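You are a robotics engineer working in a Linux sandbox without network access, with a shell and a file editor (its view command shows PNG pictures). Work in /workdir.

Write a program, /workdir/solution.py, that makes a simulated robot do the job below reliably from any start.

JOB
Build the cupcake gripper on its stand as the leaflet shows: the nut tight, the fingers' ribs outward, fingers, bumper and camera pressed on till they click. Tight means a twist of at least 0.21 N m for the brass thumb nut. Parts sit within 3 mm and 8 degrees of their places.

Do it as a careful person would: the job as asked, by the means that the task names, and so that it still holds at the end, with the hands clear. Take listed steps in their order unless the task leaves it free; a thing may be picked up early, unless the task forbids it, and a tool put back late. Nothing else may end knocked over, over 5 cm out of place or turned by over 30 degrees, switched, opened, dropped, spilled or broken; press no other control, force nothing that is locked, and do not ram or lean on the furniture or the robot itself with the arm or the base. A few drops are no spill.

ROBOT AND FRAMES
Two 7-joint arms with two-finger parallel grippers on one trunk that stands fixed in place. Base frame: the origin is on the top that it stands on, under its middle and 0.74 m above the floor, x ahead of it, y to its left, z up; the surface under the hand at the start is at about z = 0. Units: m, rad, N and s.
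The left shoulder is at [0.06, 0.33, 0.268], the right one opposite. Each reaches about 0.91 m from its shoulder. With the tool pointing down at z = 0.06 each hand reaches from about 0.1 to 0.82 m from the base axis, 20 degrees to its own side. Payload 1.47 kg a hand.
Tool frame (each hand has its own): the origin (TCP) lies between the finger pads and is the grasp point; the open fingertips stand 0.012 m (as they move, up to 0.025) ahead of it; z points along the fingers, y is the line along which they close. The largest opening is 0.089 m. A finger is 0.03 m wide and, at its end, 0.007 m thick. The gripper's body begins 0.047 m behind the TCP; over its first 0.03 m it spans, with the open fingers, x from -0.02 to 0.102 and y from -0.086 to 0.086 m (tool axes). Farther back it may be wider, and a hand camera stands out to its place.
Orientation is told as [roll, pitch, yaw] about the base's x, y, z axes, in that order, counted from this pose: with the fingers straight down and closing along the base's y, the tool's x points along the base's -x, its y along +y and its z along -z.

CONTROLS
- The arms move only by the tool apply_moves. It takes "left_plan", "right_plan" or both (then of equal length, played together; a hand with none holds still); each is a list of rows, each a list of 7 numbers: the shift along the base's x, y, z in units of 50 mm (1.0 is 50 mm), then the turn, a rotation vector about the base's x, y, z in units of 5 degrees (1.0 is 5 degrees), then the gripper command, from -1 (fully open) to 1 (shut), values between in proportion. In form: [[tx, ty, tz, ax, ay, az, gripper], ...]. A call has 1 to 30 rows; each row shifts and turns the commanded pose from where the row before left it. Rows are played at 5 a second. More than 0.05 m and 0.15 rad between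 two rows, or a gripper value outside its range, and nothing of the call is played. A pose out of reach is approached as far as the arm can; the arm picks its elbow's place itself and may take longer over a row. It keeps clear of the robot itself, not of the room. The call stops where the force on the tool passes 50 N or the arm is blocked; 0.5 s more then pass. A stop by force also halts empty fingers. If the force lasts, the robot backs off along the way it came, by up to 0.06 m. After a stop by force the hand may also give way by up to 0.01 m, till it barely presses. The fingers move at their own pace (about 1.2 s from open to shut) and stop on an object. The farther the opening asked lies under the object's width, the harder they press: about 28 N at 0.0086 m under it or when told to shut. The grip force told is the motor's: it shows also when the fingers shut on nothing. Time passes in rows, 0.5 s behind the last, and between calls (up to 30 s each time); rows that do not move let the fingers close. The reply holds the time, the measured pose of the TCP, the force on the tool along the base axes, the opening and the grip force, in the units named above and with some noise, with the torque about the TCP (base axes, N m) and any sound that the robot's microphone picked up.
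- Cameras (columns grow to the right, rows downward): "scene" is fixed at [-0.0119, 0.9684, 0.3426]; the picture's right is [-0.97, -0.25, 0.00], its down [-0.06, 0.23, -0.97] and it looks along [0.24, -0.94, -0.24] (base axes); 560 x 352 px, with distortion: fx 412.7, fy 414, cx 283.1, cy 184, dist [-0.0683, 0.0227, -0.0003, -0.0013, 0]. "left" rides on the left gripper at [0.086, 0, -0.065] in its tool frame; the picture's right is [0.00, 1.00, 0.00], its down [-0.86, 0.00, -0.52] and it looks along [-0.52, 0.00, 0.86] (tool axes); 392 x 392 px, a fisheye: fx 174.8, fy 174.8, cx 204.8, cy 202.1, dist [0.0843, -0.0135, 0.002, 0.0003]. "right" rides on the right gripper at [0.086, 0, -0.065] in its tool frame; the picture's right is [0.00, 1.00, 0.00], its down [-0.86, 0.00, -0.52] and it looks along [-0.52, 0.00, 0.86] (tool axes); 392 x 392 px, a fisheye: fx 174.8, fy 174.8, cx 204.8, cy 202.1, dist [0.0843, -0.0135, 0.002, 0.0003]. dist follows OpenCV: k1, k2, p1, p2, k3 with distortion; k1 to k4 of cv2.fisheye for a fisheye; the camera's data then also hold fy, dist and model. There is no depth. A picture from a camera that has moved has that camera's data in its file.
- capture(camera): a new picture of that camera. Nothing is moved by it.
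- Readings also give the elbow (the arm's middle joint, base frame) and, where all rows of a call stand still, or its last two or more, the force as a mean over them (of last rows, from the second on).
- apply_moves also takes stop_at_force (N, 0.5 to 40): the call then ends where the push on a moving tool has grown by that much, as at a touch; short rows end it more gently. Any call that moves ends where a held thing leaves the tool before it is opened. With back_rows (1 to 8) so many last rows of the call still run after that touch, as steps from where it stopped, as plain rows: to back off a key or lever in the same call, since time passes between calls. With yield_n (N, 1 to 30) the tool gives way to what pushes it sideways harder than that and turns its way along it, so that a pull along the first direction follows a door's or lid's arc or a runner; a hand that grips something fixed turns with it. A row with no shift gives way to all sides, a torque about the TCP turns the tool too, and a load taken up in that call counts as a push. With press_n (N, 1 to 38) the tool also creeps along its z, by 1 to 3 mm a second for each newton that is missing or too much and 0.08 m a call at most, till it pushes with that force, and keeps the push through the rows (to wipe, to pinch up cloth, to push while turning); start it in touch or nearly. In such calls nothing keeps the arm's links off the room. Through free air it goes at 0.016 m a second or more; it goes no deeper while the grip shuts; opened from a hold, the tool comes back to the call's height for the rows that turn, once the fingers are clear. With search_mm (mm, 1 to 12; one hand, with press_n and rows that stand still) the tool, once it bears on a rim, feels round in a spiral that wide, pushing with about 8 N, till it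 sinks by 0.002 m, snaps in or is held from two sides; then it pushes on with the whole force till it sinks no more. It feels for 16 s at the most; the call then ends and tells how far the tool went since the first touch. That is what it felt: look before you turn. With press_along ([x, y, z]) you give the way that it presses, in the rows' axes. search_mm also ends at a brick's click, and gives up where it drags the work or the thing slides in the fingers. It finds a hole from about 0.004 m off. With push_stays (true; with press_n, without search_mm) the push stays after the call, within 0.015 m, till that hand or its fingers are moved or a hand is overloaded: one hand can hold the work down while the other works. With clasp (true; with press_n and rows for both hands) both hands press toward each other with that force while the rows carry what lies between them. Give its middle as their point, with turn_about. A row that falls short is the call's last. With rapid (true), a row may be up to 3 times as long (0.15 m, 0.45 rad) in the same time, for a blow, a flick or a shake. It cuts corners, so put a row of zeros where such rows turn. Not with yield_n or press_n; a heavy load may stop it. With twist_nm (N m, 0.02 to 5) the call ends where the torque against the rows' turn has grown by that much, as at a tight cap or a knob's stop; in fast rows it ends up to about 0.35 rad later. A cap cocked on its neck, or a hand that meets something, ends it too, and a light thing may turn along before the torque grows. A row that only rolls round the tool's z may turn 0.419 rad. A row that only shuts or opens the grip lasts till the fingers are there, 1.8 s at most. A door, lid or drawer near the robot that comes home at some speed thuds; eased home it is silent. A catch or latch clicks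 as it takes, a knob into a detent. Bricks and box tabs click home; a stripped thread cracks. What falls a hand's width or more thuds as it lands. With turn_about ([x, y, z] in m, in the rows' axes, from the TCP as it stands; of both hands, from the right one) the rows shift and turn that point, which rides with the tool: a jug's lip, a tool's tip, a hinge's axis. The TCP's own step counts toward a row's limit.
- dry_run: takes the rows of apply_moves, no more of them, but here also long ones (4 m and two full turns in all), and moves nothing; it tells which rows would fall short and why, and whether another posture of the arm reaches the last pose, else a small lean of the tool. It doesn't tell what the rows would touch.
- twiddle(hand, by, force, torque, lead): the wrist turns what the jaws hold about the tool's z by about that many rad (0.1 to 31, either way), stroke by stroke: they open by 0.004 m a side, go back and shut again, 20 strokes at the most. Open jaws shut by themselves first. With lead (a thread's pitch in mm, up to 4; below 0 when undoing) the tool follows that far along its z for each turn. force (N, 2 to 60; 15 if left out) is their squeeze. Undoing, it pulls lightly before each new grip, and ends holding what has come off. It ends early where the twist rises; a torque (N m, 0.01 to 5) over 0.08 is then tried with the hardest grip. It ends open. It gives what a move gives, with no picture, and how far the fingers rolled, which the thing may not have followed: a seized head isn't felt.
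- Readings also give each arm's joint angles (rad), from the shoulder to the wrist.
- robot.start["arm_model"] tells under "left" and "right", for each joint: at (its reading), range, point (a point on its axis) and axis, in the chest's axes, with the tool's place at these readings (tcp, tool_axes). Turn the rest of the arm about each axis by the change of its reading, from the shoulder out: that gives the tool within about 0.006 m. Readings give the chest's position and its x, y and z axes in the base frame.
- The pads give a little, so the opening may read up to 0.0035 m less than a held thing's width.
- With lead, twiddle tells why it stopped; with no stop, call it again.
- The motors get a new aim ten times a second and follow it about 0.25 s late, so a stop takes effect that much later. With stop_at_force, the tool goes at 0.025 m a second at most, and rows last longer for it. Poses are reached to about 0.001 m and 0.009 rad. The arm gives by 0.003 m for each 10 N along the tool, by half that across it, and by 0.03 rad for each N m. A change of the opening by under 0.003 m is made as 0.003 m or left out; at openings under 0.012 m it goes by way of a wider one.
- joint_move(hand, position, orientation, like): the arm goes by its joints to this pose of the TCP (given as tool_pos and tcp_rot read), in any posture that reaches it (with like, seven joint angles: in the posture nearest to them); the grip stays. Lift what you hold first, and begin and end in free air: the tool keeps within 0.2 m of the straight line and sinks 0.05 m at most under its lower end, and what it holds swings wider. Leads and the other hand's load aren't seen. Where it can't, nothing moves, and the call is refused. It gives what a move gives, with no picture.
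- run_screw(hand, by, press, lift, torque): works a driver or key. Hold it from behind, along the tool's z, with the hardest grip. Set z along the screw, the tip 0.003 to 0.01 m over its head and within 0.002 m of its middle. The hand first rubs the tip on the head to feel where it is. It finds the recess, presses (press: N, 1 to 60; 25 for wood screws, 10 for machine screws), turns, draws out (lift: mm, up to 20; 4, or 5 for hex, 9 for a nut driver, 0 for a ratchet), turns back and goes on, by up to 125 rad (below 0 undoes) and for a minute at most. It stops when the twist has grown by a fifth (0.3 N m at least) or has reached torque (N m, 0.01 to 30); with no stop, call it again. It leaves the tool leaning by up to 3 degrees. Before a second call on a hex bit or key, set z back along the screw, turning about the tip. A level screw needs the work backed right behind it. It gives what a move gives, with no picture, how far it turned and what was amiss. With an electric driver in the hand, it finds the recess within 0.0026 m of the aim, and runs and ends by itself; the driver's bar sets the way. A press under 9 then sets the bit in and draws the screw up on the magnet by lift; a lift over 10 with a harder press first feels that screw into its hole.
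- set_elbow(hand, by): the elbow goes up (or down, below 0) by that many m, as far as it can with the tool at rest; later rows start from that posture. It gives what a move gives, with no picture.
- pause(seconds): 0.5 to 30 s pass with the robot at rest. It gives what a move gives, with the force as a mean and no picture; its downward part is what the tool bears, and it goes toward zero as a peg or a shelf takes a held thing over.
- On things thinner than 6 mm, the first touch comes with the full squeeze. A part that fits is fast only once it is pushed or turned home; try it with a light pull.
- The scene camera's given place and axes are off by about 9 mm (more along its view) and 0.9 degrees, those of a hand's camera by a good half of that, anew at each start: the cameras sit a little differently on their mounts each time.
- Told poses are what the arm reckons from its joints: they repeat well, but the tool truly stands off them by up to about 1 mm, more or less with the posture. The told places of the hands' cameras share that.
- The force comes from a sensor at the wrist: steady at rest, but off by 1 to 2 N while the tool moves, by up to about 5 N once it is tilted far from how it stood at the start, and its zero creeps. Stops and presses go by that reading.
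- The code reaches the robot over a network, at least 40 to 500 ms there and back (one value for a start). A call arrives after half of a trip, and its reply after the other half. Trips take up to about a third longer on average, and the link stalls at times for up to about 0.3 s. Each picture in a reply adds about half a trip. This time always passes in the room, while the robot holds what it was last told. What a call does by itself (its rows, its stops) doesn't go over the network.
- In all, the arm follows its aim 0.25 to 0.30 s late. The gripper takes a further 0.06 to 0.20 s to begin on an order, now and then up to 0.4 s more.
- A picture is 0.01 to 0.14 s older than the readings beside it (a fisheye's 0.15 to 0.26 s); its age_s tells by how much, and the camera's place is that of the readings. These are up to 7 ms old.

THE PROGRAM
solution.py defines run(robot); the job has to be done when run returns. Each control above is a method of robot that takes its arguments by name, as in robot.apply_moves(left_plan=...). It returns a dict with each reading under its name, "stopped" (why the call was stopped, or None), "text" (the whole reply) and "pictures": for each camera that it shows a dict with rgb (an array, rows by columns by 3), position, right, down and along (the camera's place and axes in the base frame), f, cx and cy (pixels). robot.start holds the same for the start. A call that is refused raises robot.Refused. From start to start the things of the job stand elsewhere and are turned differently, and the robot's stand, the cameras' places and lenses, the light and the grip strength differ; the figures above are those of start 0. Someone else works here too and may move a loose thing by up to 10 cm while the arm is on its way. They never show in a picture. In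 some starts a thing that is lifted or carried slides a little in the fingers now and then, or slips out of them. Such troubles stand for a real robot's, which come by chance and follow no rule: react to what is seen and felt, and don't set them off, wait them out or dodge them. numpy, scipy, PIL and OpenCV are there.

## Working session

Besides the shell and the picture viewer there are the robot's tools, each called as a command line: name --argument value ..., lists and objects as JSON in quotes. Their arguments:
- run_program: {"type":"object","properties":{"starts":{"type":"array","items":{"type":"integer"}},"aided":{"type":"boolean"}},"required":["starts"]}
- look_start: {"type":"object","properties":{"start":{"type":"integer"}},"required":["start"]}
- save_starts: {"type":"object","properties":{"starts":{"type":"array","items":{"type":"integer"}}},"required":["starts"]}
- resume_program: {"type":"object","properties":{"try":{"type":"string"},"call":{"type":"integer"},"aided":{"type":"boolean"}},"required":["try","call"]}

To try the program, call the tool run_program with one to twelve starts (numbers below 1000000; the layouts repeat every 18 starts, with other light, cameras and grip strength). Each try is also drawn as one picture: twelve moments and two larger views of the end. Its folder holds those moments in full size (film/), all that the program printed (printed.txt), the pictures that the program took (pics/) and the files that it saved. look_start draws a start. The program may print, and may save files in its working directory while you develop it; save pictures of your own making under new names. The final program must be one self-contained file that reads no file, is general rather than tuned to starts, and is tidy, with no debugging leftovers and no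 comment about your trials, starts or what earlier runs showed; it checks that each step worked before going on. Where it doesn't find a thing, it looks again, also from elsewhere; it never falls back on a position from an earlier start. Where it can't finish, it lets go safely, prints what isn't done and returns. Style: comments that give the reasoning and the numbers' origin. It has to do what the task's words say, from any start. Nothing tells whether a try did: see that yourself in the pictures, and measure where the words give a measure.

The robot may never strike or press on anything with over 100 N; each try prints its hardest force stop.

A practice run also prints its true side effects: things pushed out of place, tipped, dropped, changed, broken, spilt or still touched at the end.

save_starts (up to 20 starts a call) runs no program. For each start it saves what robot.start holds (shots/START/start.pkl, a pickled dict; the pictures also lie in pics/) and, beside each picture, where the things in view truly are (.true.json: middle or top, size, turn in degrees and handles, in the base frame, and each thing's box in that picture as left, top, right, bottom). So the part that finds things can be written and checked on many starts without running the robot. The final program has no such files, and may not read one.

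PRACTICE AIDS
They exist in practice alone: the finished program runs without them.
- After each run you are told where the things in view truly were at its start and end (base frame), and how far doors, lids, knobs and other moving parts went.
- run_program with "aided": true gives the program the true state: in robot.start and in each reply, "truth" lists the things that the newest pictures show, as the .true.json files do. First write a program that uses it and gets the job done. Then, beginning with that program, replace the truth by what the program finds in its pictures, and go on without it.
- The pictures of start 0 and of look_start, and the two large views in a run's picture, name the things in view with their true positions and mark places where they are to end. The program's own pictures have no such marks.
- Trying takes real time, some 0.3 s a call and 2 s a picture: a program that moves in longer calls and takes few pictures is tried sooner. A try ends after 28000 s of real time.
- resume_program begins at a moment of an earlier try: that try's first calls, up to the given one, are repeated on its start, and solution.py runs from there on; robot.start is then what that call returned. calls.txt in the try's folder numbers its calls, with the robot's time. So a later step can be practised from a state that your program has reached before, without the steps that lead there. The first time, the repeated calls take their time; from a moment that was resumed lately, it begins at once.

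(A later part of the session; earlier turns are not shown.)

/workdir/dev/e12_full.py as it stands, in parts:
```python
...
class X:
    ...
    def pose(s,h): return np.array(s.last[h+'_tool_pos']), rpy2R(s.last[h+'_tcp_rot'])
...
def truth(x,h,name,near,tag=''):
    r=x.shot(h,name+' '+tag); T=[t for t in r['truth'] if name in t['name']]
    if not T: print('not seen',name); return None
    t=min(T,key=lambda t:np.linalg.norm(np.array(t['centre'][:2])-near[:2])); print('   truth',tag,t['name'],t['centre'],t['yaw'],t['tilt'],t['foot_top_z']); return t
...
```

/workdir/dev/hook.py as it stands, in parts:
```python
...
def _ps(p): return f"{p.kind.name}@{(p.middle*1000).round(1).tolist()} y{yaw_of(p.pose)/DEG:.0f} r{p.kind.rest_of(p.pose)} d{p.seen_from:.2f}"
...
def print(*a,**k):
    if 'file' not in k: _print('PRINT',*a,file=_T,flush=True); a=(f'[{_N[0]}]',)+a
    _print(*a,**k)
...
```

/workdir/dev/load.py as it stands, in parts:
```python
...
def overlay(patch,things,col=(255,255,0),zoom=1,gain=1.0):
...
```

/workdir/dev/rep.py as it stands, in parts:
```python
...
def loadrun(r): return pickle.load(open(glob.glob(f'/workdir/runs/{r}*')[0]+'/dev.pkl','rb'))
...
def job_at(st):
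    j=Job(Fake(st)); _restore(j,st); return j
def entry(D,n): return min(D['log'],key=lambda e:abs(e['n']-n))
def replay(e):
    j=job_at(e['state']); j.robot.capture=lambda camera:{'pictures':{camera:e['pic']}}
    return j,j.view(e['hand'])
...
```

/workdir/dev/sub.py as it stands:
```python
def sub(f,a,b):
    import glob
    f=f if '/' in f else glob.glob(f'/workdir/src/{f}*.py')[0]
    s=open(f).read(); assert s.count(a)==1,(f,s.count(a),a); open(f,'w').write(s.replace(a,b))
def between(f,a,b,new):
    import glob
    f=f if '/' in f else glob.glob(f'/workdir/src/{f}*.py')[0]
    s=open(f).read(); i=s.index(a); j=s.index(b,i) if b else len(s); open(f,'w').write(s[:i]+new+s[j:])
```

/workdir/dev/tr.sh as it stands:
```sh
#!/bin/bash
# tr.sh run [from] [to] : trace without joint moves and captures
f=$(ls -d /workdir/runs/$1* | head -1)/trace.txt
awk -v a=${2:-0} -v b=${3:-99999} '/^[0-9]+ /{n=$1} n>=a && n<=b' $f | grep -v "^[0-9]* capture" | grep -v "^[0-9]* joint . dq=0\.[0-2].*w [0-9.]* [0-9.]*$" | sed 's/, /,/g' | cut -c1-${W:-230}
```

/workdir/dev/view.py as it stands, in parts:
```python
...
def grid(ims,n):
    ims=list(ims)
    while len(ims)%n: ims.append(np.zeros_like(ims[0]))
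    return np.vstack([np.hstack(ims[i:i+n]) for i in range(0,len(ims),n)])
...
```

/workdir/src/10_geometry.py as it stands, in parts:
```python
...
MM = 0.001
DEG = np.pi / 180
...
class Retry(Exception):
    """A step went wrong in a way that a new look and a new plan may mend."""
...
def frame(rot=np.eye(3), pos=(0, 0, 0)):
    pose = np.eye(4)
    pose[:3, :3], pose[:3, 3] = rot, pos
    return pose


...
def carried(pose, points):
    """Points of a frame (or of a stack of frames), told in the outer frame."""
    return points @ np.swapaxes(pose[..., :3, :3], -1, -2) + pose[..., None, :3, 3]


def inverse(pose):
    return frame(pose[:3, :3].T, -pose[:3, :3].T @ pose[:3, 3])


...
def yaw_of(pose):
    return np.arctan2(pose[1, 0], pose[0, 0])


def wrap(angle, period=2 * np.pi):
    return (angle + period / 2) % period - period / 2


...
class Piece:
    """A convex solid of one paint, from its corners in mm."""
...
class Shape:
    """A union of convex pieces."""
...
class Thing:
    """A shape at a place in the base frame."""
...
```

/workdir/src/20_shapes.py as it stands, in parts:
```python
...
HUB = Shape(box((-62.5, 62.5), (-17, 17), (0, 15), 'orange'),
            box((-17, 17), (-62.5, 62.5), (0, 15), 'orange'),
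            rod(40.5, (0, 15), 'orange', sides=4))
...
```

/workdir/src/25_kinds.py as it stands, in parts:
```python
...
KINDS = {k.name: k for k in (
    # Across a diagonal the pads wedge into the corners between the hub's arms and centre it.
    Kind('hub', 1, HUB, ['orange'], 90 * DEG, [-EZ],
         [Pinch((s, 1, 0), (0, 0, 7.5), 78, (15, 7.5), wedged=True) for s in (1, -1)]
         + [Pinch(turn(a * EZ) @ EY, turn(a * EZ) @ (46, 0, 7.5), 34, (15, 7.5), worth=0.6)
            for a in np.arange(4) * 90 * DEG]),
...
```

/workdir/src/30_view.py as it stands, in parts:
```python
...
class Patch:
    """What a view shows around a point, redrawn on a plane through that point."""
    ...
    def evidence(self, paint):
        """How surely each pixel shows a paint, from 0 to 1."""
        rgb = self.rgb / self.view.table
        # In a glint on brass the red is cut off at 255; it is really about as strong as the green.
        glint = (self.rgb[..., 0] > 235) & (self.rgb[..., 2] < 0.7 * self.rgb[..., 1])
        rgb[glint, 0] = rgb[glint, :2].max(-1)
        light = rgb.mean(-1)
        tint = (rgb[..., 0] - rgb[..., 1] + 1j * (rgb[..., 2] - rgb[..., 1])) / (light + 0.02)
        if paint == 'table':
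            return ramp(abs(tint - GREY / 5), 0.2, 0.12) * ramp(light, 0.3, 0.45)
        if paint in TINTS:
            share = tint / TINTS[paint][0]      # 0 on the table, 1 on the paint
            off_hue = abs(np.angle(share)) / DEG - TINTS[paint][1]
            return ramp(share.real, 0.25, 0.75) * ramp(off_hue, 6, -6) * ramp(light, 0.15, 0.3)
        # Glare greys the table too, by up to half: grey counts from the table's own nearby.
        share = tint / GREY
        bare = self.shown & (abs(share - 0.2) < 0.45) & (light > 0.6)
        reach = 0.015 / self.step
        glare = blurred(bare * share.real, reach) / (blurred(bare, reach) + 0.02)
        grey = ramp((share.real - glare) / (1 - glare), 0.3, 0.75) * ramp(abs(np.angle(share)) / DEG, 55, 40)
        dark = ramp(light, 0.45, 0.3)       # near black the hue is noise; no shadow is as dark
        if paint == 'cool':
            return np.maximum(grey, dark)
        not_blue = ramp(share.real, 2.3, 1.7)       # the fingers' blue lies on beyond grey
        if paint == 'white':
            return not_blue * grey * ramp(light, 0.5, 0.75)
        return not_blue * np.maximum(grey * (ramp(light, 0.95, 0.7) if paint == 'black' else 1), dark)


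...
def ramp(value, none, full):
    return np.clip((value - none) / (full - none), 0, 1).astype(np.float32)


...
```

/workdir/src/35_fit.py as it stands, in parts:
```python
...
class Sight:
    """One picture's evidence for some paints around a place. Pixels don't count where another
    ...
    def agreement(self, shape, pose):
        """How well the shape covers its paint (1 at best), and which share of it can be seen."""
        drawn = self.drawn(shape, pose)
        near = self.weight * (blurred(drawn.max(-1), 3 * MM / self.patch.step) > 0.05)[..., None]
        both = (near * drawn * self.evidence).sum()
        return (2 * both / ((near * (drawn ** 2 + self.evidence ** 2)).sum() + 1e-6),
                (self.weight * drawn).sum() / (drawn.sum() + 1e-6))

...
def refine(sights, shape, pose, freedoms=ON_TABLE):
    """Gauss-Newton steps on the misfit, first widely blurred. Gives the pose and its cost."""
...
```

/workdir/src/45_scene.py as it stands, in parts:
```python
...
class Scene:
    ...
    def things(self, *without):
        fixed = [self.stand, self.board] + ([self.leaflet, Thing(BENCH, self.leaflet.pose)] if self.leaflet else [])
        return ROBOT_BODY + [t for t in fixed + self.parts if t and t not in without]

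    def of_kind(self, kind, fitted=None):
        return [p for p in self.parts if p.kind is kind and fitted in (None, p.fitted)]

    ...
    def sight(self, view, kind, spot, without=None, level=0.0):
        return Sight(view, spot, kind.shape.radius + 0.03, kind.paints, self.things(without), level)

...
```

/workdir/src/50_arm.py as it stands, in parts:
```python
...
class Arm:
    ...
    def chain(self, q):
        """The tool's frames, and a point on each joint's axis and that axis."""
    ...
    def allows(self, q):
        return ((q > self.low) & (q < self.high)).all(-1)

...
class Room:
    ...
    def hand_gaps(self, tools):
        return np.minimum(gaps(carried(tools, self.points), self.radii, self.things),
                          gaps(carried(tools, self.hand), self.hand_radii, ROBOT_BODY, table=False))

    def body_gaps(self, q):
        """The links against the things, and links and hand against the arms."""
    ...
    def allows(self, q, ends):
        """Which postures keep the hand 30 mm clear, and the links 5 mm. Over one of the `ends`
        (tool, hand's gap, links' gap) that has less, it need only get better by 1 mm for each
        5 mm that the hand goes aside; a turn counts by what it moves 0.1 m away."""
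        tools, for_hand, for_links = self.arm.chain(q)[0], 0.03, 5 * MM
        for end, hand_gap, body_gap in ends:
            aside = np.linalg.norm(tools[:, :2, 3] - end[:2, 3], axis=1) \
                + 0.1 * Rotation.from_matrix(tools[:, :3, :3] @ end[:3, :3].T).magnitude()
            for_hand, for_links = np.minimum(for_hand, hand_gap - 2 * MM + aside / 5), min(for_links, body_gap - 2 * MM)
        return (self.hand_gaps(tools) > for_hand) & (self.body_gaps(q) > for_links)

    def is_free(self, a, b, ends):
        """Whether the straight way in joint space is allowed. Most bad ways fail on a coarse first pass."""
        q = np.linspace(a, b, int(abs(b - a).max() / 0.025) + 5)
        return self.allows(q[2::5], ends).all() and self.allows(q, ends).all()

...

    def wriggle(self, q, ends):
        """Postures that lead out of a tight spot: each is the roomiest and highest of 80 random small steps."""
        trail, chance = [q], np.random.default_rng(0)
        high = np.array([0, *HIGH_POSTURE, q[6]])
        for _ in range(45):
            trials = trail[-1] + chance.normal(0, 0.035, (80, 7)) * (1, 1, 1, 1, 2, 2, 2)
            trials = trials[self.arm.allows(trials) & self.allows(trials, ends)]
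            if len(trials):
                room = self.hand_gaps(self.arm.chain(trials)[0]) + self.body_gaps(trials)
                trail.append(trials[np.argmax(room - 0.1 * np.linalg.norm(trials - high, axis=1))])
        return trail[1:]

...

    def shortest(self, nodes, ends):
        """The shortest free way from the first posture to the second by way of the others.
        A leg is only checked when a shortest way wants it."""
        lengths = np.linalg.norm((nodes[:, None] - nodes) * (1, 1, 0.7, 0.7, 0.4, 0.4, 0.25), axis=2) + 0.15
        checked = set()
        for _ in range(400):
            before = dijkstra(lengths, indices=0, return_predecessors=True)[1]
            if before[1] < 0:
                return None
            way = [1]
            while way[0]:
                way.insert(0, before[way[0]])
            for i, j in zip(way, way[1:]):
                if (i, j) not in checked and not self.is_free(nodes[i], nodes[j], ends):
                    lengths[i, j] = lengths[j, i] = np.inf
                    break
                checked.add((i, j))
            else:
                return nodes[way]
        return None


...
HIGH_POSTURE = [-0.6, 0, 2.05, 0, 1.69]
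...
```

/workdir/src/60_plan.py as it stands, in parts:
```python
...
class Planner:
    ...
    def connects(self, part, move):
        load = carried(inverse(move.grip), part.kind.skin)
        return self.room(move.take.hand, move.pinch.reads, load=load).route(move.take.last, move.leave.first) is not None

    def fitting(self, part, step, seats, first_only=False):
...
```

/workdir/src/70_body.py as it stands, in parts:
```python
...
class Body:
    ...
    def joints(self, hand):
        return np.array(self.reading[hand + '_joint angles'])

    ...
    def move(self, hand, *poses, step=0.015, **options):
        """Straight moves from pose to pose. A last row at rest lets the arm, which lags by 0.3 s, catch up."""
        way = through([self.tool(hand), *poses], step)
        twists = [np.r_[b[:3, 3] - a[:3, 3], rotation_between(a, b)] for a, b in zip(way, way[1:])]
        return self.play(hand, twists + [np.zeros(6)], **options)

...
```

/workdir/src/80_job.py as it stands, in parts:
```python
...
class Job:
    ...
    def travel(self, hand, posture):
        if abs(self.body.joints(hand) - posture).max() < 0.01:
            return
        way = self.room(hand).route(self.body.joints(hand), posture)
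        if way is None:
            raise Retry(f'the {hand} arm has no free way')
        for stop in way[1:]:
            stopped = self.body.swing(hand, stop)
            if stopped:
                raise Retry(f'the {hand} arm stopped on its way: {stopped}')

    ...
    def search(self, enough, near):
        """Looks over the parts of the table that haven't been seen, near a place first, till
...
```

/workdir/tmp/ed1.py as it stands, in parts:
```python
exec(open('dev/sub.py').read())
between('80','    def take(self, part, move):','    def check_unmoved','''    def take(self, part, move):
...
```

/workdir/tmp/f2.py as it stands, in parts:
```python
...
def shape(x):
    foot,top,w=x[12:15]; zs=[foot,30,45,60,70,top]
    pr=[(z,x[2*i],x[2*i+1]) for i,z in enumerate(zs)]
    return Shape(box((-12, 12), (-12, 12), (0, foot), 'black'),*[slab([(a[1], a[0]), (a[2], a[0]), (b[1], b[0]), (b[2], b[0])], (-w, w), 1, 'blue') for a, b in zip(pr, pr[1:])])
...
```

```bash
cd /workdir; export OMP_NUM_THREADS=1; cat > tmp/e.py <<'E'
exec(open('dev/sub.py').read())
between('50','    def wriggle(self','    def shortest(self','''    def ends(self, *postures):
        q = np.array(postures)
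        tools = self.arm.chain(q)[0]
        return list(zip(tools, self.hand_gaps(tools), self.body_gaps(q)))

    def route(self, start, goal):
        """Postures from start to goal between which the joints can move straight, or None."""
        ends, stops = self.ends(start, goal), np.array(self.stops(start, goal) + self.stops(goal, goal))
        return self.shortest(np.vstack([start, goal, stops[self.allows(stops, ends)]]), ends)

    def way_out(self, start):
        """Postures that lead out of a tight spot. Each step is the best of 80 small random ones:
        the roomiest, and the nearest to the high posture."""
        way, ends, chance = [start], self.ends(start), np.random.default_rng()
        high = np.array([0, *HIGH_POSTURE, start[6]])
        for _ in range(60):
            trials = way[-1] + chance.normal(0, 0.03, (80, 7)) * (1, 1, 1, 1, 2, 2, 2)
            trials = trials[self.arm.allows(trials) & self.allows(trials, ends)]
            if len(trials):
                room = self.hand_gaps(self.arm.chain(trials)[0]) + self.body_gaps(trials)
                best = trials[np.argmax(room - 0.1 * np.linalg.norm(trials - high, axis=1))]
                if len(way) > 1 and self.is_free(way[-2], best, ends):
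                    way[-1] = best
                elif self.is_free(way[-1], best, ends):
                    way.append(best)
        return way

''')
sub('50','''            for_hand, for_links = np.minimum(for_hand, hand_gap - 2 * MM + aside / 5), min(for_links, body_gap - 2 * MM)
''','''            for_hand = np.minimum(for_hand, hand_gap - 2 * MM + aside / 5)
            for_links = np.minimum(for_links, body_gap - 2 * MM + aside / 5)
''')
sub('80','''        way = self.room(hand).route(self.body.joints(hand), posture)
        if way is None:
            raise Retry(f'the {hand} arm has no free way')
        for stop in way[1:]:
''','''        room, way = self.room(hand), [self.body.joints(hand)]
        onward = room.route(way[-1], posture)
        if onward is None:
            way = room.way_out(way[-1])
            onward = room.route(way[-1], posture)
        if onward is None:
            raise Retry(f'the {hand} arm has no free way')
        for stop in [*way[1:], *onward[1:]]:
''')
sub('60','''        load = carried(inverse(move.grip), part.kind.skin)
        return self.room(move.take.hand, move.pinch.reads, load=load).route(move.take.last, move.leave.first) is not None
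''','''        """Whether the arm gets from one visit to the other, and in from the open and out again."""
        take, leave = move.take, move.leave
        load, high = carried(inverse(move.grip), part.kind.skin), np.array([0, *HIGH_POSTURE, take.first[6]])
        legs = ((self.room(take.hand, move.pinch.reads, load=load), take.last, leave.first),
                (self.room(take.hand, take.opening, [part]), high, take.first),
                (self.room(take.hand, leave.opening, [Thing(part.shape, move.goal)]), leave.last, high))
        return all(room.route(start, goal) is not None for room, start, goal in legs)
''')
E
python3 tmp/e.py; cat > tmp/nw2.py <<'E'
exec(open('dev/rep.py').read())
for r,n in (('016_start4',514),('016_start5',392)):
  for k in range(2):
    D=loadrun(r); j=job_at(D['states'][n]); hand='left'
    q=j.body.joints(hand); arm=j.body.arms[hand]; room=j.room(hand)
    goal=np.r_[j.rest[hand][:6],q[6]]
    t=time.time(); tr=np.array(room.way_out(q)); print(time.time()-t,len(tr))
    T=arm.chain(tr)[0]
    for k in range(0,len(tr)): print(tr[k].round(1),(T[k,:3,3]*1000).round(),(room.hand_gaps(T[k:k+1])*1000).round(),(room.body_gaps(tr[k:k+1])*1000).round())
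    t=time.time(); w=room.route(tr[-1],goal); print(time.time()-t,None if w is None else len(w))
E
python3 tmp/nw2.py
```

```text
6.100834846496582 10
[ 1.   0.9  0.7  2.  -2.1  1.3  2.5] [ 214. -263.   30.] [7.] [17.]
[ 1.   0.8  0.7  2.  -2.1  1.3  2.5] [ 206. -259.   38.] [10.] [14.]
[ 1.1  0.8  0.6  2.  -2.   1.3  2.4] [ 195. -256.   40.] [12.] [7.]
[ 1.1  0.7  0.6  2.1 -1.9  1.3  2.4] [ 196. -224.   56.] [28.] [9.]
[ 1.1  0.7  0.6  2.1 -1.8  1.4  2.4] [ 227. -196.   61.] [29.] [10.]
[ 1.   0.5  0.6  2.2 -1.8  1.5  2.4] [ 253. -182.  134.] [39.] [6.]
[ 1.   0.4  0.6  2.2 -1.5  1.3  2.5] [ 252. -162.  135.] [38.] [7.]
[ 1.   0.2  0.6  2.3 -1.2  0.9  2.5] [ 198. -137.  123.] [39.] [23.]
[ 1.  -0.1  0.6  2.3 -0.7  1.3  2.5] [215. -11. 199.] [40.] [35.]
[ 0.3 -0.5  0.1  2.1 -0.   1.7  2.5] [338. 216. 380.] [40.] [40.]
0.07507777214050293 2
4.856616258621216 7
[ 1.   0.9  0.7  2.  -2.1  1.3  2.5] [ 214. -263.   30.] [7.] [17.]
[ 1.   0.8  0.7  2.  -2.1  1.4  2.5] [ 209. -257.   36.] [8.] [20.]
[ 1.   0.9  0.7  2.  -2.1  1.4  2.5] [ 219. -268.   48.] [9.] [12.]
[ 1.   0.8  0.7  2.  -2.1  1.4  2.5] [ 196. -253.   48.] [14.] [11.]
[ 1.1  0.8  0.7  2.  -1.8  1.5  2.5] [ 199. -209.   55.] [27.] [10.]
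[ 1.1  0.6  0.7  2.1 -1.4  1.5  2.5] [ 185. -142.   73.] [40.] [8.]
[ 1.2  0.6  0.6  2.1 -1.2  1.5  2.6] [ 190. -118.   81.] [36.] [8.]
0.21501660346984863 None
7.062463283538818 6
[ 1.4  0.8  0.1  1.8 -1.4  1.2  2.5] [ 301. -218.   50.] [27.] [-33.]
[ 1.5  0.7  0.1  1.8 -1.5  1.4  2.5] [ 289. -201.   84.] [40.] [-13.]
[ 1.5  0.7  0.1  2.  -1.5  1.6  2.4] [ 294. -157.  131.] [40.] [9.]
[ 1.4  0.5  0.   2.1 -1.6  1.8  2.3] [391. -70. 247.] [40.] [40.]
[ 1.3  0.3 -0.1  2.1 -0.9  1.7  2.5] [356.  70. 220.] [40.] [40.]
[ 0.  -0.6 -0.   2.1 -0.   1.7  2.4] [345. 327. 406.] [40.] [40.]
0.06110978126525879 2
6.2436628341674805 5
[ 1.4  0.8  0.1  1.8 -1.4  1.2  2.5] [ 301. -218.   50.] [27.] [-33.]
[ 1.6  0.6 -0.   2.1 -1.6  1.5  2.6] [ 316. -146.  156.] [40.] [22.]
[ 1.5  0.5 -0.1  2.1 -1.6  1.8  2.8] [371. -98. 220.] [40.] [40.]
[ 1.4  0.4 -0.   2.1 -1.4  1.9  2.7] [386. -13. 250.] [40.] [40.]
[ 0.  -0.6  0.   2.   0.   1.7  2.4] [348. 315. 421.] [40.] [40.]
0.05632305145263672 2
```

```bash
cd /workdir; export OMP_NUM_THREADS=1; cat tmp/v.py; W=200 dev/tr.sh 016_start1 410 430 | sed 's/ r \[[^]]*\]//; s/Tz [-0-9.]*//' | grep -v "^[0-9]* joint" | head -30
```

```text
exec(open('dev/rep.py').read())
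# v.py run:n:kind:x,y ...
ims=[]
for a in sys.argv[1:]:
    r,n,k,xy=a.split(':'); D=loadrun(r); e=entry(D,int(n)); j,v=replay(e); k=KINDS[k]; spot=np.array([*map(float,xy.split(',')),12][:3])*MM
    near=[p for p in j.scene.of_kind(k) if np.linalg.norm((p.middle-spot)[:2])<0.03]; p=near[0] if near else None
    s=j.scene.sight(v,k,spot,p)
    out=[]
    for rest in range(len(k.rests)):
        pose,c=identify([s],k,spot,[rest]); out.append((round(c),rest,np.round(np.array(s.agreement(k.shape,pose),float),2).tolist(),pose))
    out.sort(key=lambda o:o[0]); print(a,e['n'],'dist %.2f'%np.linalg.norm(v.eye-spot),[o[:3] for o in out[:3]], p and np.round(np.array(s.agreement(k.shape,p.pose),float),2))
    ims+=[lab(x,f"{r} {e['n']}") for x in panel(s,[Thing(k.shape,out[0][3])],N=300)]
wr('tmp/a.png',grid(ims,min(len(ims),6)))
410 apply l n=3 d=[0.0,0.0,0.0] g=1.0 p [126.2,-122.0,24.4] F [0.0,-0.2,0.2]  w 52.8 27.1
411 apply l n=6 d=[-0.4,0.3,60.2] g=1.0 p [125.9,-121.5,84.2] F [-0.1,-0.7,-0.7]  w 52.8 27.3
414 apply l stop_a=5 n=4 d=[1.5,0.0,-32.3] g=1.0 p [341.1,-80.6,154.2] F [-0.2,-0.6,-0.5]  w 52.8 26.9
415 apply l stop_a=5 n=2 d=[-1.7,0.3,0.1] g=1.0 p [338.7,-79.7,154.0] F [0.2,-0.3,-0.7]  w 52.8 27.8
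416 apply l stop_a=5 n=2 d=[0.7,-0.6,0.3] g=1.0 p [339.8,-80.0,154.8] F [-0.3,-0.3,-0.8]  w 52.8 27.6
    HELD disc@[339.8,-79.0,135.0] y45 r0 d0.00 tilt0  truth[0.2,-1.0,-0.0] yaw64.0 tilt0
418 apply l stop_a=4 n=16 d=[-0.4,-0.3,-35.0] g=1.0 p [339.5,-80.5,119.9] F [-0.3,-0.4,-0.7]  w 52.8 27.1
419 apply l n=3 d=[0.0,0.0,0.0] g=-0.62 p [339.5,-80.5,120.0] F [-0.3,-0.4,-0.2]  w 72.0 0.0
420 apply l n=6 d=[0.0,0.0,65.5] g=-0.62 p [340.4,-80.2,185.4] F [0.2,-0.3,-0.1]  w 72.0 0.0
INSPECT True disc@[339.4,-79.2,91.5] y45 r0 d0.17 [0.96 0.84]  truth[0.6,-0.8,0.5] yaw67.0 tilt0 hub hub@[337.6,-79.9,73.5] y1 r0 d0.15  truth[2.4,-0.1,0.5] yaw0.0 tilt0
STATE 421 nut
CHOSE nut@[277.2,-351.4,8.0] y0 r0 d0.21 left pinch8 lean0 open49 cost0.8/0.0 final=True goal[339.4,-79.2,103.0] cpu168
424 apply l n=3 d=[0.0,0.0,0.0] g=-0.11 p [276.9,-352.5,88.6] F [-0.1,0.1,0.1]  w 49.3 0.1
    ~ nut@[284.6,-351.9,14.6] y-74 r1 d0.17 by 26.8  truth[-6.6,-1.1,-6.6] yaw-50.0 tilt0
    ~ bumper@[361.0,-363.2,8.5] y0 r0 d0.17 by 0.9  truth[2.0,0.2,0.5] yaw161.0 tilt0
    ~ finger@[426.3,-388.1,11.2] y157 r2 d0.19 by 2.5  truth[2.7,0.1,-0.2] yaw157.0 tilt92
    ~ finger@[208.0,-486.9,11.2] y-78 r2 d0.19 by 3.6  truth[1.0,-2.1,-0.2] yaw-79.0 tilt92
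PRINT Trying again: the nut is not where it was.
STATE 425 nut
PRINT Trying again: no untried grip is left for the nut.
STATE 425 nut
PRINT Not finished: no nut was found that a hand can take.
PRINT calls 429 pics 77 cpu 170
```

```bash
cd /workdir; export OMP_NUM_THREADS=1; cat > tmp/g.py <<'E'
exec(open('dev/rep.py').read())
D=loadrun('016_start1'); e=entry(D,425); j,v=replay(e); k=KINDS['nut']; p=j.scene.of_kind(k)[0]
s=j.scene.sight(v,k,p.middle,p); c=s.patch.size//2; print(s.patch.size,s.patch.step,v.table)
for r in range(c-16,c+17,4): print(' '.join('%3d,%3d,%3d'%tuple(x) for x in s.patch.rgb[r,c-16:c+17:4]))
E
python3 tmp/g.py
```

```text
114 0.000818388123110972 [98.045555 83.38326  65.61083 ]
 81, 71, 60  68, 55, 42  64, 46, 24  58, 36, 10  62, 39, 11  61, 38, 13  62, 43, 21  68, 53, 39  72, 62, 48
 81, 70, 57  64, 43, 12 101, 77, 17 137,120, 41 176,160, 78 142,129, 61  84, 61,  8  61, 38, 10  76, 63, 49
 77, 58, 27 186,158, 62 255,232,104 254,242,110 255,252,124 254,254,137 256,253,154 169,152, 85  70, 51, 25
175,147, 63 254,223, 90 254,232, 98 255,245,115 255,254,132 255,255,148 255,255,166 255,255,183 148,136, 92
243,211, 91 252,224, 90 255,237,104 228,216,107 163,157, 76 240,240,150 255,254,183 253,253,198 251,247,198
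252,221, 95 254,228, 94 255,240,111  72, 57,  1  47, 26,  0 143,131, 67 255,254,198 254,254,214 254,254,209
236,210,100 254,232, 99 254,244,116 221,214,116 145,140, 82 236,235,177 254,254,212 255,255,224 249,245,210
149,131, 78 255,235,110 254,249,121 254,254,147 254,255,177 255,255,202 255,255,217 256,256,218 152,139,103
127,113, 96 161,143, 91 245,233,130 256,257,159 254,254,178 257,258,207 253,251,197 165,153,112 113,100, 81
```

```bash
cd /workdir; export OMP_NUM_THREADS=1; cat > tmp/e.py <<'E'
exec(open('dev/sub.py').read())
sub('30','''            return ramp(share.real, 0.25, 0.75) * ramp(off_hue, 6, -6) * ramp(light, 0.15, 0.3)
''','''            # In a stronger glint the green is cut off too; a grey as bright would have 1.2 times as much blue.
            washed = (paint == 'brass') & (self.rgb[..., 1] > 245) & (self.rgb[..., 2] < 240)
            return np.maximum(ramp(share.real, 0.25, 0.75) * ramp(off_hue, 6, -6) * ramp(light, 0.15, 0.3),
                              washed * ramp(rgb[..., 2] - 1.16 * rgb[..., 1], 0, -0.3))
''')
E
python3 tmp/e.py; python3 tmp/v.py 016_start1:425:nut:277,-351; grep -n "CHOSE\|PRINT" runs/016_start6/trace.txt | cut -c1-170 | sed -n '8,60p'
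```

```text
016_start1:425:nut:277,-351 425 dist 0.17 [(77, 1, [0.93, 1.0]), (101, 0, [0.92, 1.0])] [0.92 1.  ]
263:CHOSE mount@[382.9, 293.6, 19.0] y-121 r0 d0.18 left pinch0 lean0 open44 cost1.1/0.5 final=True goal[246.0, -79.1, 68.0] cpu38
292:CHOSE disc@[291.4, -295.6, 4.5] y0 r0 d0.24 left pinch8 lean0 open76 cost0.0/0.5 final=True goal[290.1, -80.4, 96.5] cpu42
322:CHOSE nut@[269.5, -194.6, 8.0] y0 r0 d0.21 left pinch7 lean0 open49 cost0.0/0.0 final=True goal[290.1, -80.4, 103.0] cpu47
362:CHOSE bumper@[395.7, 11.2, 8.5] y0 r0 d0.16 left pinch11 lean0 open52 cost0.2/0.0 final=True goal[290.1, -80.4, 114.0] cpu53
392:CHOSE finger@[294.8, 9.9, 11.2] y94 r2 d0.18 right pinch3 lean10 open89 cost0.4/0.0 final=False goal[308.0, 121.5, 12.3] cpu56
411:PRINT Trying again: the jaws shut to 54.7 mm on the finger.
418:CHOSE finger@[296.9, 11.3, 11.2] y92 r2 d0.20 left pinch3 lean10 open89 cost1.6/0.6 final=False goal[342.6, 138.5, 12.3] cpu61
434:PRINT Trying again: the jaws shut to 57.9 mm on the finger.
440:CHOSE finger@[298.0, 10.7, 11.2] y92 r2 d0.19 right pinch3 lean20 open89 cost0.1/0.0 final=False goal[308.0, 121.5, 12.3] cpu66
457:PRINT Trying again: the jaws shut to 55.2 mm on the finger.
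463:CHOSE finger@[298.9, 11.3, 11.2] y91 r2 d0.20 left pinch3 lean20 open89 cost1.8/0.2 final=False goal[342.6, 138.5, 12.3] cpu71
477:PRINT Trying again: the jaws shut to 55.2 mm on the finger.
484:CHOSE finger@[300.6, 10.8, 11.2] y92 r2 d0.19 right pinch3 lean20 open89 cost1.2/0.4 final=False goal[305.3, 83.1, 12.3] cpu77
501:PRINT Trying again: the jaws shut to 54.7 mm on the finger.
506:CHOSE finger@[299.8, 10.7, 11.2] y92 r2 d0.20 left pinch3 lean20 open89 cost1.9/0.9 final=False goal[323.1, 134.7, 12.3] cpu82
524:PRINT Trying again: the jaws shut to 55.7 mm on the finger.
530:CHOSE finger@[299.9, 11.0, 11.2] y93 r2 d0.19 right pinch3 lean35 open89 cost0.2/0.7 final=False goal[301.5, 102.7, 12.3] cpu88
545:PRINT Trying again: the jaws shut to 0.0 mm on the finger.
551:CHOSE finger@[362.9, 49.0, 11.2] y84 r2 d0.20 left pinch1 lean26 open44 cost0.2/2.1 final=False goal[342.3, 98.7, 0.0] cpu91
581:CHOSE finger@[340.2, 98.8, 38.5] y-28 r0 d0.15 right pinch0 lean0 open40 cost0.1/0.1 final=True goal[334.0, -81.3, 97.0] cpu95
613:CHOSE finger@[83.8, -79.4, 11.2] y139 r2 d0.16 right pinch2 lean66 open38 cost1.6/0.1 final=False goal[342.3, 98.7, 0.0] cpu98
638:CHOSE finger@[340.6, 98.2, 38.5] y-27 r0 d0.17 left pinch0 lean0 open40 cost0.3/0.0 final=True goal[288.9, -124.2, 97.0] cpu101
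666:CHOSE finger@[395.6, -287.1, 11.2] y-67 r2 d0.17 left pinch1 lean26 open44 cost0.6/2.1 final=False goal[342.3, 98.7, 0.0] cpu104
692:CHOSE finger@[340.2, 98.0, 38.5] y-29 r0 d0.15 right pinch0 lean0 open40 cost0.2/0.1 final=True goal[291.0, -36.2, 97.0] cpu108
724:CHOSE finger@[386.4, -398.1, 11.2] y-135 r2 d0.15 left pinch1 lean26 open44 cost1.5/2.3 final=False goal[321.3, -277.7, 0.0] cpu110
757:CHOSE finger@[321.7, -279.8, 38.5] y61 r0 d0.15 left pinch0 lean0 open40 cost0.1/0.1 final=True goal[246.0, -79.1, 97.0] cpu113
785:CHOSE camera@[162.9, -329.4, 12.0] y-5 r1 d0.19 right pinch0 lean45 open44 cost0.7/1.8 final=False goal[300.0, -300.0, 0.0] cpu116
810:CHOSE camera@[309.8, -303.3, 12.0] y-123 r1 d0.17 right pinch8 lean45 open44 cost1.6/0.0 final=False goal[260.0, -320.0, 0.0] cpu118
830:CHOSE camera@[257.7, -320.7, 21.5] y60 r0 d0.17 left pinch10 lean16 open44 cost0.3/0.1 final=True goal[233.3, -136.8, 40.0] cpu121
859:PRINT The gripper is built.
862:PRINT The hand stays where it is: the left arm stopped on its way: it fell short.
863:PRINT calls 679 pics 98 cpu 122
```

```bash
cd /workdir; export OMP_NUM_THREADS=1; sed -n '405,417p;538,551p' runs/016_start6/trace.txt | sed 's/Tz [-0-9.]*//; s/, /,/g' | cut -c1-170; cat > tmp/g.py <<'E'
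exec(open('dev/rep.py').read())
import re
D=loadrun('016_start6'); ims=[]
L=open('runs/016_start6/trace.txt').read().split('\n')
n=int([l for l in L[:411] if 'capture' in l][-1].split()[0]); e=entry(D,n); print(n); j,v=replay(e)
P=Patch(v,np.array([0.295,0.0,0.01]),0.13,400,level=True); ims.append(overlay(P,[],zoom=1))
e=entry(D,n-3); j,v=replay(e)
P=Patch(v,np.array([0.295,0.0,0.01]),0.13,400,level=True); ims.append(overlay(P,[],zoom=1))
print([_ps(p) for p in j.scene.parts if not p.fitted],j.scene.stand.pose[:2,3],yaw_of(j.scene.stand.pose)/DEG)
wr('tmp/a.png',grid(ims,2))
E
python3 tmp/g.py
```

```text
311 apply r stop_a=5 n=2 d=[0.0,0.4,-0.6] g=-1.0 p [296.1,9.9,41.2] r [-1.7,-10.0,-87.5] F [-0.5,0.4,0.3]  w 88.3 0.0
312 apply r stop_a=5 n=2 d=[-0.3,-0.6,0.3] g=-1.0 p [295.7,8.8,40.9] r [-1.7,-10.0,-87.0] F [-0.5,0.5,0.4]  w 88.3 0.0
313 apply r stop_a=5 n=5 d=[-0.2,-1.6,-11.2] g=-1.0 p [295.7,7.2,30.0] r [-1.8,-10.0,-87.4] F [-0.2,0.3,0.3]  w 88.3 0.1
314 apply r n=3 d=[0.0,0.0,0.0] g=1.0 p [297.8,8.9,33.9] r [-1.8,-10.1,-87.5] F [0.9,0.4,8.2]  w 54.7 25.7
315 apply r n=3 d=[0.0,0.0,0.0] g=-1.0 p [297.8,8.8,34.0] r [-1.7,-10.2,-87.5] F [-0.4,0.5,0.2]  w 88.8 0.0
316 apply r n=5 d=[-0.9,8.9,54.8] g=-1.0 p [295.1,16.1,84.7] r [-1.9,-10.0,-87.1] F [-0.2,0.2,0.1]  w 88.8 0.1
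PRINT Trying again: the jaws shut to 54.7 mm on the finger.
STATE 316 finger
317 joint r dq=0.01 q=[0.9,0.1,0.1,2.2,-0.1,1.0,-0.6] p [294.6,15.6,145.1] r [-1.8,-9.9,-87.1] F [-0.6,0.1,0.3]  w 88.8 0.0
318 joint r dq=0.05 q=[1.0,-0.3,0.0,2.4,0.0,1.0,1.1] p [238.3,9.1,203.6] r [0.2,-0.1,179.9] F [-0.6,0.3,0.3]  w 88.8 0.1
319 joint r dq=0.06 q=[1.0,-0.2,0.1,2.5,0.0,0.8,1.1] p [238.5,9.2,143.6] r [0.1,-0.1,180.0] F [-0.5,0.3,0.1]  w 88.8 0.0
320 capture right
    ~ finger@[296.9,11.3,11.2] y92 r2 d0.20 by 3.1  truth[0.1,0.7,-0.2] yaw92.0 tilt92
417 capture right
    + new finger@[362.9,49.0,11.2] y84 r2 d0.20  truth[-0.9,1.0,-0.2] yaw84.0 tilt92
418 apply r stop_a=5 n=5 d=[0.3,-27.3,-38.9] g=-1.0 p [300.4,16.2,36.9] r [-2.4,-34.8,-86.1] F [0.5,1.0,0.7]  w 88.8 0.0
419 apply r stop_a=5 n=6 d=[-0.1,-6.8,-10.1] g=-1.0 p [300.5,9.1,26.9] r [-2.2,-35.5,-86.3] F [-0.3,0.6,0.4]  w 88.8 0.0
420 apply r n=3 d=[0.0,0.0,0.0] g=1.0 p [301.9,13.1,31.1] r [-2.3,-35.2,-86.1] F [0.3,0.4,0.6]  w 0.0 20.6 stopped in row 1 (right hand): the held thing left the tool
421 apply r n=3 d=[0.0,0.0,0.0] g=-1.0 p [301.8,13.6,31.6] r [-2.2,-35.1,-86.1] F [0.3,0.7,0.6]  w 88.3 0.0
422 apply r n=5 d=[-1.5,30.2,44.3] g=-1.0 p [300.7,43.8,76.2] r [-2.2,-35.0,-86.1] F [0.4,1.0,0.6]  w 88.3 0.0
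PRINT Trying again: the jaws shut to 0.0 mm on the finger.
STATE 422 finger
423 joint r dq=0.02 q=[1.1,0.4,0.1,1.6,-0.3,1.7,-0.4] p [300.5,43.4,196.1] r [-2.2,-34.9,-86.1] F [0.3,0.9,0.3]  w 88.3 0.0
424 joint r dq=0.11 q=[0.7,0.0,0.1,2.2,-0.0,0.8,-2.3] p [356.2,10.6,143.3] r [0.1,-0.1,0.0] F [-0.3,0.8,0.0]  w 88.3 0.0
425 capture right
    - lost finger@[299.9,11.0,11.2] y93 r2 d1.00
CHOSE finger@[362.9,49.0,11.2] y84 r2 d0.20 left pinch1 lean26 open44 cost0.2/2.1 final=False goal[342.3,98.7,0.0] cpu91
309
['finger@[294.8, 9.9, 11.2] y94 r2 d0.27', 'finger@[395.6, -287.1, 11.2] y-67 r2 d0.17', 'finger@[83.8, -79.4, 11.2] y139 r2 d0.16', 'camera@[162.2, -333.5, 12.0] y-4 r1 d0.18', 'finger@[385.3, -398.5, 11.2] y-136 r2 d0.15', 'mount@[64.9, -43.6, 19.0] y-96 r0 d0.24'] [ 0.2900729  -0.08043976] -135.17931989552528
```

View /workdir/tmp/a.png

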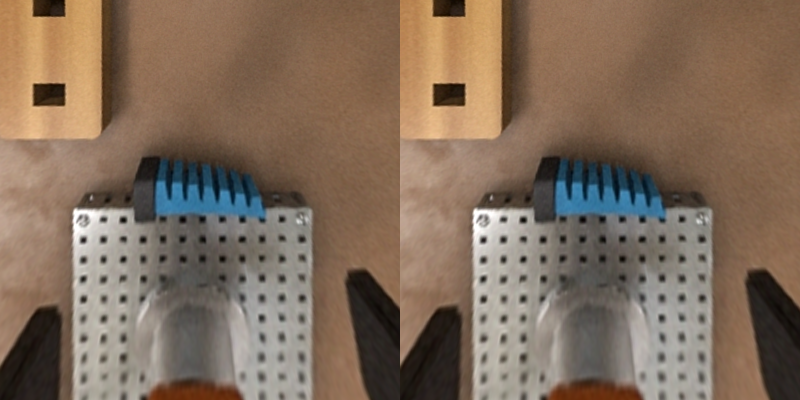

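```bash
cd /workdir; export OMP_NUM_THREADS=1; cat > tmp/st.py <<'E'
import re,glob,sys,numpy as np
for f in sorted(sum((glob.glob(f'runs/{a}*/trace.txt') for a in sys.argv[1:]),[])):
    t=open(f).read(); m=re.search(r'STAND \[\s*(\S+)\s+(\S+)\s*\] (\S+)',t); S=np.array([float(m[1]),float(m[2])]); ya=float(m[3])
    H=re.findall(r'hub hub@(\[.*?\]) y(\S+) .*?truth(\[.*?\]) yaw(\S+)',t)
    if not H: continue
    P=np.array([eval(h[0]) for h in H])[:,:2]; E=np.array([eval(h[2]) for h in H])[:,:2]; w=lambda a:(a+45)%90-45
    print(f[5:15],'followed err max',np.linalg.norm(E,axis=1).max().round(1),'stand err',(P+E-S).mean(0).round(1),np.ptp(P+E,axis=0).round(1),'yaw true-stand',[round(w(float(h[3])-ya-45)) for h in H],'true-foll',[round(w(float(h[3])-float(h[1]))) for h in H])
E
python3 tmp/st.py 016 | sed 's/, /,/g'; grep -h "search=" runs/016*/trace.txt | sed 's/.*search=/s=/; s/ r \[.*\] Tz//' | cut -c1-200 | head -30
```

```text
016_start1 followed err max 2.4 stand err [ 0.6 -0.8] [0. 0.] yaw true-stand [0,0,0,0,0,0] true-foll [0,0,0,-1,-1,-1]
016_start2 followed err max 1.2 stand err [ 0.  -0.2] [0. 0.] yaw true-stand [0,0,0,1,2,2,2,2,2,2,2,2,2,2] true-foll [0,0,0,0,1,1,1,1,1,1,1,1,1,1]
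016_start4 followed err max 0.8 stand err [ 0.1 -0.2] [0. 0.] yaw true-stand [0,-2,-2,-2,1,1,1,1,1,1,1,1] true-foll [0,0,-1,0,3,3,3,3,3,3,3,3]
016_start5 followed err max 1.1 stand err [-0.8 -0.6] [0. 1.] yaw true-stand [0,-2,-1,-1,-2,-1,-1,-1,-1,-1] true-foll [0,-1,1,0,-1,0,0,0,0,0]
016_start6 followed err max 1.4 stand err [-0.1  0.4] [0. 0.] yaw true-stand [-1,-2,-2,-1,-1,-1,-1,-1,-1,-1,-1,-1,-1,-1] true-foll [-1,-1,0,0,0,0,0,0,0,0,0,0,0,0]
016_start7 followed err max 1.5 stand err [-0.9  0.7] [0. 0.] yaw true-stand [0,-2,-1,-1,-1,-1,-1,-1,-1,-1,-1,-1,-1,-1,-1] true-foll [0,0,0,0,0,0,0,0,0,0,0,0,0,0,0]
016_start8 followed err max 1.8 stand err [0.5 0.6] [0. 1.] yaw true-stand [0,1,0,0,0,0,0,0,0,0,0,0,0,0] true-foll [0,1,0,1,1,1,1,1,1,1,1,1,1,1]
016_start9 followed err max 2.0 stand err [0.2 1.2] [0. 0.] yaw true-stand [0,0,0,1,-2,-2,-2,-2,-2,-2,-2,-2,-2,-2,-2] true-foll [0,0,0,0,-3,-3,-3,-3,-3,-3,-3,-3,-3,-3,-3]
s=3 n=6 d=[0.0, 0.0, 0.0] g=1.0 p [339.4, -33.6, 108.9] -0.01 w 24.0 28.0 the left tool went since the first touch: [0.0001, 0.0043, -0.0131] stopped in row 6 (left hand): it sank and bears again, or 
s=3 n=6 d=[0.0, 0.0, 0.0] g=1.0 p [382.0, -26.9, 151.9] 0.02 w 20.0 27.0 the left tool went since the first touch: [-0.0003, 0.0033, -0.0088] heard: snap stopped in row 6 (left hand): it sank and bear
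s=3 n=6 d=[0.0, 0.0, 0.0] g=1.0 p [338.0, 12.8, 152.3] 0.02 w 20.0 27.2 the left tool went since the first touch: [-0.0029, 0.0017, -0.0087] heard: snap stopped in row 6 (left hand): it sank and bears
s=3 n=6 d=[0.0, 0.0, 0.0] g=1.0 p [382.6, -79.3, 109.9] 0.01 w 24.1 25.5 the right tool went since the first touch: [-0.0029, 0.0003, -0.0103] stopped in row 6 (right hand): it sank and bears again, o
s=3 n=6 d=[0.0, 0.0, 0.0] g=1.0 p [298.5, -80.5, 152.1] -0.02 w 20.0 26.2 the left tool went since the first touch: [-0.0005, -0.0014, -0.0086] heard: snap stopped in row 6 (left hand): it sank and be
s=3 n=6 d=[0.0, 0.0, 0.0] g=1.0 p [339.3, -37.7, 152.6] -0.03 w 20.0 25.8 the left tool went since the first touch: [-0.0024, 0.0021, -0.0088] heard: snap stopped in row 6 (left hand): it sank and bea
s=3 n=6 d=[0.0, 0.0, 0.0] g=1.0 p [339.4, -29.0, 86.9] 0.01 w 77.6 27.0 the right tool went since the first touch: [-0.003, -0.0014, -0.0139] stopped in row 6 (right hand): it sank and bears again, or
s=3 n=6 d=[0.0, 0.0, 0.0] g=1.0 p [382.1, -32.7, 109.1] -0.01 w 23.9 27.8 the right tool went since the first touch: [-0.0034, -0.0043, -0.0098] stopped in row 6 (right hand): it sank and bears again,
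s=3 n=6 d=[0.0, 0.0, 0.0] g=1.0 p [340.1, -29.5, 119.1] -0.03 w 55.3 27.2 the left tool went since the first touch: [0.0002, -0.0001, -0.0002]
s=3 n=6 d=[0.0, 0.0, 0.0] g=1.0 p [339.2, -29.1, 131.7] -0.01 w 28.4 27.9 the left tool went since the first touch: [-0.0004, 0.0005, -0.0005]
s=3 n=6 d=[0.0, 0.0, 0.0] g=1.0 p [245.5, -79.4, 151.0] -0.01 w 20.0 27.9 the left tool went since the first touch: [-0.0036, 0.0011, -0.0086] heard: snap stopped in row 6 (left hand): it sank and bea
s=3 n=6 d=[0.0, 0.0, 0.0] g=1.0 p [569.9, -40.0, 128.1] 0.01 w 28.1 27.5 the right tool went since the first touch: [0.0005, 0.0006, -0.0036] stopped in row 6 (right hand): it sank and bears again, or
s=3 n=6 d=[0.0, 0.0, 0.0] g=1.0 p [296.9, 71.8, 152.6] -0.01 w 19.9 27.6 the left tool went since the first touch: [-0.0024, 0.0026, -0.0088] heard: snap stopped in row 6 (left hand): it sank and bear
s=3 n=6 d=[0.0, 0.0, 0.0] g=1.0 p [340.2, 112.2, 152.7] 0.0 w 19.9 27.8 the left tool went since the first touch: [-0.0009, 0.002, -0.0089] heard: snap stopped in row 6 (left hand): it sank and bears 
s=3 n=6 d=[0.0, 0.0, 0.0] g=1.0 p [325.7, -61.0, 109.1] 0.0 w 24.0 27.9 the left tool went since the first touch: [-0.0037, 0.0016, -0.0105] stopped in row 6 (left hand): it sank and bears again, or i
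s=3 n=6 d=[0.0, 0.0, 0.0] g=1.0 p [268.2, 3.0, 152.1] 0.0 w 20.0 28.4 the left tool went since the first touch: [-0.0001, 0.0054, -0.0088] heard: snap stopped in row 6 (left hand): it sank and bears a
s=3 n=6 d=[0.0, 0.0, 0.0] g=1.0 p [266.4, -55.8, 151.6] 0.01 w 20.0 28.8 the left tool went since the first touch: [-0.0027, 0.0048, -0.0088] heard: snap stopped in row 6 (left hand): it sank and bear
s=3 n=6 d=[0.0, 0.0, 0.0] g=1.0 p [325.4, -60.2, 151.8] 0.01 w 20.0 27.3 the left tool went since the first touch: [-0.001, -0.0006, -0.0087] heard: snap stopped in row 6 (left hand): it sank and bear
s=3 n=6 d=[0.0, 0.0, 0.0] g=1.0 p [299.4, -112.5, 79.5] -0.02 w 24.0 27.7 the left tool went since the first touch: [-0.0002, 0.003, -0.0089] heard: snap stopped in row 6 (left hand): it sank and bear
```

```bash
cd /workdir; export OMP_NUM_THREADS=1; cat > tmp/hub.py <<'E'
exec(open('dev/rep.py').read())
import re
for r in (4,9,2,6,1):
    D=loadrun(f'016_start{r}'); L=open(f'runs/016_start{r}/trace.txt').read().split('\n'); n=0; out=[]
    for l in L:
        if 'capture' in l: n=int(l.split()[0])
        if not l.startswith('INSPECT'): continue
        e=entry(D,n); j,v=replay(e); s=j.scene; hub=s.of_kind(KINDS['hub'],True)[0]; ty=float(re.findall(r'yaw(\S+)',l)[-1])
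        fitted=[p for p in s.parts if p.fitted and p.kind.name!='camera']
        base=frame(hub.pose[:3,:3],[*s.stand.pose[:2,3],hub.pose[2,3]])
        def loc(p):
            T=inverse(hub.pose)@p.pose
            if p.kind.name in('mount','finger'): T[:2,3]*=45/np.linalg.norm(T[:2,3])/1000
            else: T[:2,3]=0
            return T
        rotor=Shape(*[Piece(carried(loc(p),c.corners)/MM,c.paint) for p in fitted for c in p.shape.pieces])
        sight=Sight(v,hub.middle,0.095,['orange'],s.things(*fitted),hub.pose[2,3])
        pose=refine([sight],rotor,base)[0]; a=sight.agreement(rotor,pose)
        s1=s.sight(v,hub.kind,hub.middle,hub,level=hub.pose[2,3]); p1=refine([s1],HUB,hub.pose)[0]; b=s1.agreement(HUB,p1)
        out.append('%.1f(%.2f,%.2f)|%.1f(%.2f,%.2f)'%(wrap(yaw_of(pose)/DEG-ty,90),*a,wrap(yaw_of(p1)/DEG-ty,90),*b))
    print(r,'  '.join(out))
E
python3 tmp/hub.py
```

```text
4 -0.0(0.94,0.90)|-0.0(0.94,0.90)  0.4(0.95,0.62)|0.5(0.96,0.47)  0.5(0.87,0.91)|0.8(0.93,0.63)  0.2(0.92,0.72)|0.1(0.98,0.38)  0.3(0.80,0.86)|-0.6(0.90,0.27)  -0.4(0.69,1.00)|-0.3(0.94,0.13)  -0.4(0.69,1.00)|-0.9(0.95,0.13)  -0.6(0.77,1.00)|-0.7(0.94,0.13)  -0.3(0.69,1.00)|-0.5(0.93,0.13)  -0.4(0.73,1.00)|-1.5(0.77,0.08)  -0.4(0.73,1.00)|-1.2(0.70,0.09)  -0.4(0.70,1.00)|-0.9(0.80,0.05)
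9 -0.2(0.94,0.90)|-0.0(0.94,0.90)  0.3(0.96,0.65)|0.2(0.97,0.49)  0.3(0.86,0.91)|0.2(0.92,0.60)  -0.1(0.95,0.81)|-0.3(0.97,0.36)  0.0(0.83,0.76)|0.8(0.89,0.28)  -0.4(0.66,1.00)|-0.4(0.90,0.12)  -0.4(0.76,1.00)|1.2(0.88,0.10)  0.1(0.66,1.00)|0.3(0.94,0.10)  0.2(0.66,1.00)|2.1(0.50,0.10)  0.1(0.82,1.00)|1.0(0.89,0.11)  0.0(0.65,1.00)|1.7(0.51,0.08)  -0.0(0.66,1.00)|2.1(0.56,0.07)  0.1(0.70,1.00)|1.2(0.69,0.06)  0.2(0.65,1.00)|2.3(0.56,0.05)  -1.0(0.86,0.73)|-0.8(0.95,0.17)
2 0.1(0.94,0.90)|0.0(0.94,0.90)  0.3(0.96,0.61)|0.3(0.97,0.46)  0.6(0.95,0.72)|0.4(0.96,0.43)  -0.3(0.92,0.69)|-0.5(0.97,0.37)  0.4(0.79,0.86)|-0.2(0.91,0.28)  0.2(0.63,1.00)|0.3(0.92,0.12)  -0.1(0.68,1.00)|0.3(0.95,0.14)  0.2(0.69,1.00)|0.2(0.95,0.14)  -0.7(0.64,1.00)|0.1(0.92,0.12)  0.5(0.86,0.99)|-0.1(0.89,0.15)  0.7(0.73,1.00)|1.9(0.82,0.13)  -1.5(0.57,1.00)|-0.8(0.71,0.05)  0.6(0.89,0.99)|0.4(0.94,0.15)  -1.1(0.86,0.61)|-1.3(0.96,0.18)
6 0.5(0.94,0.90)|0.5(0.94,0.90)  0.5(0.97,0.65)|0.6(0.98,0.49)  0.3(0.95,0.71)|0.2(0.96,0.42)  -0.2(0.90,0.71)|-0.4(0.96,0.37)  -0.6(0.84,0.86)|-0.4(0.96,0.26)  -0.1(0.71,1.00)|-0.1(0.96,0.14)  0.1(0.68,1.00)|0.2(0.96,0.12)  -0.3(0.75,1.00)|0.1(0.96,0.13)  0.4(0.71,1.00)|0.1(0.96,0.13)  0.2(0.92,1.00)|-0.1(0.96,0.17)  -0.2(0.90,1.00)|-0.4(0.94,0.16)  -0.3(0.90,1.00)|-0.3(0.94,0.16)  -0.2(0.84,1.00)|-0.6(0.90,0.06)  -2.3(0.87,0.59)|-2.1(0.97,0.19)
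1 0.1(0.93,0.90)|0.1(0.93,0.90)  0.2(0.85,0.92)|-0.1(0.89,0.79)  0.1(0.86,0.91)|0.1(0.93,0.60)  0.9(0.87,0.80)|0.8(0.89,0.33)  0.7(0.71,0.86)|1.0(0.88,0.27)  0.2(0.56,1.00)|-0.0(0.89,0.11)
```

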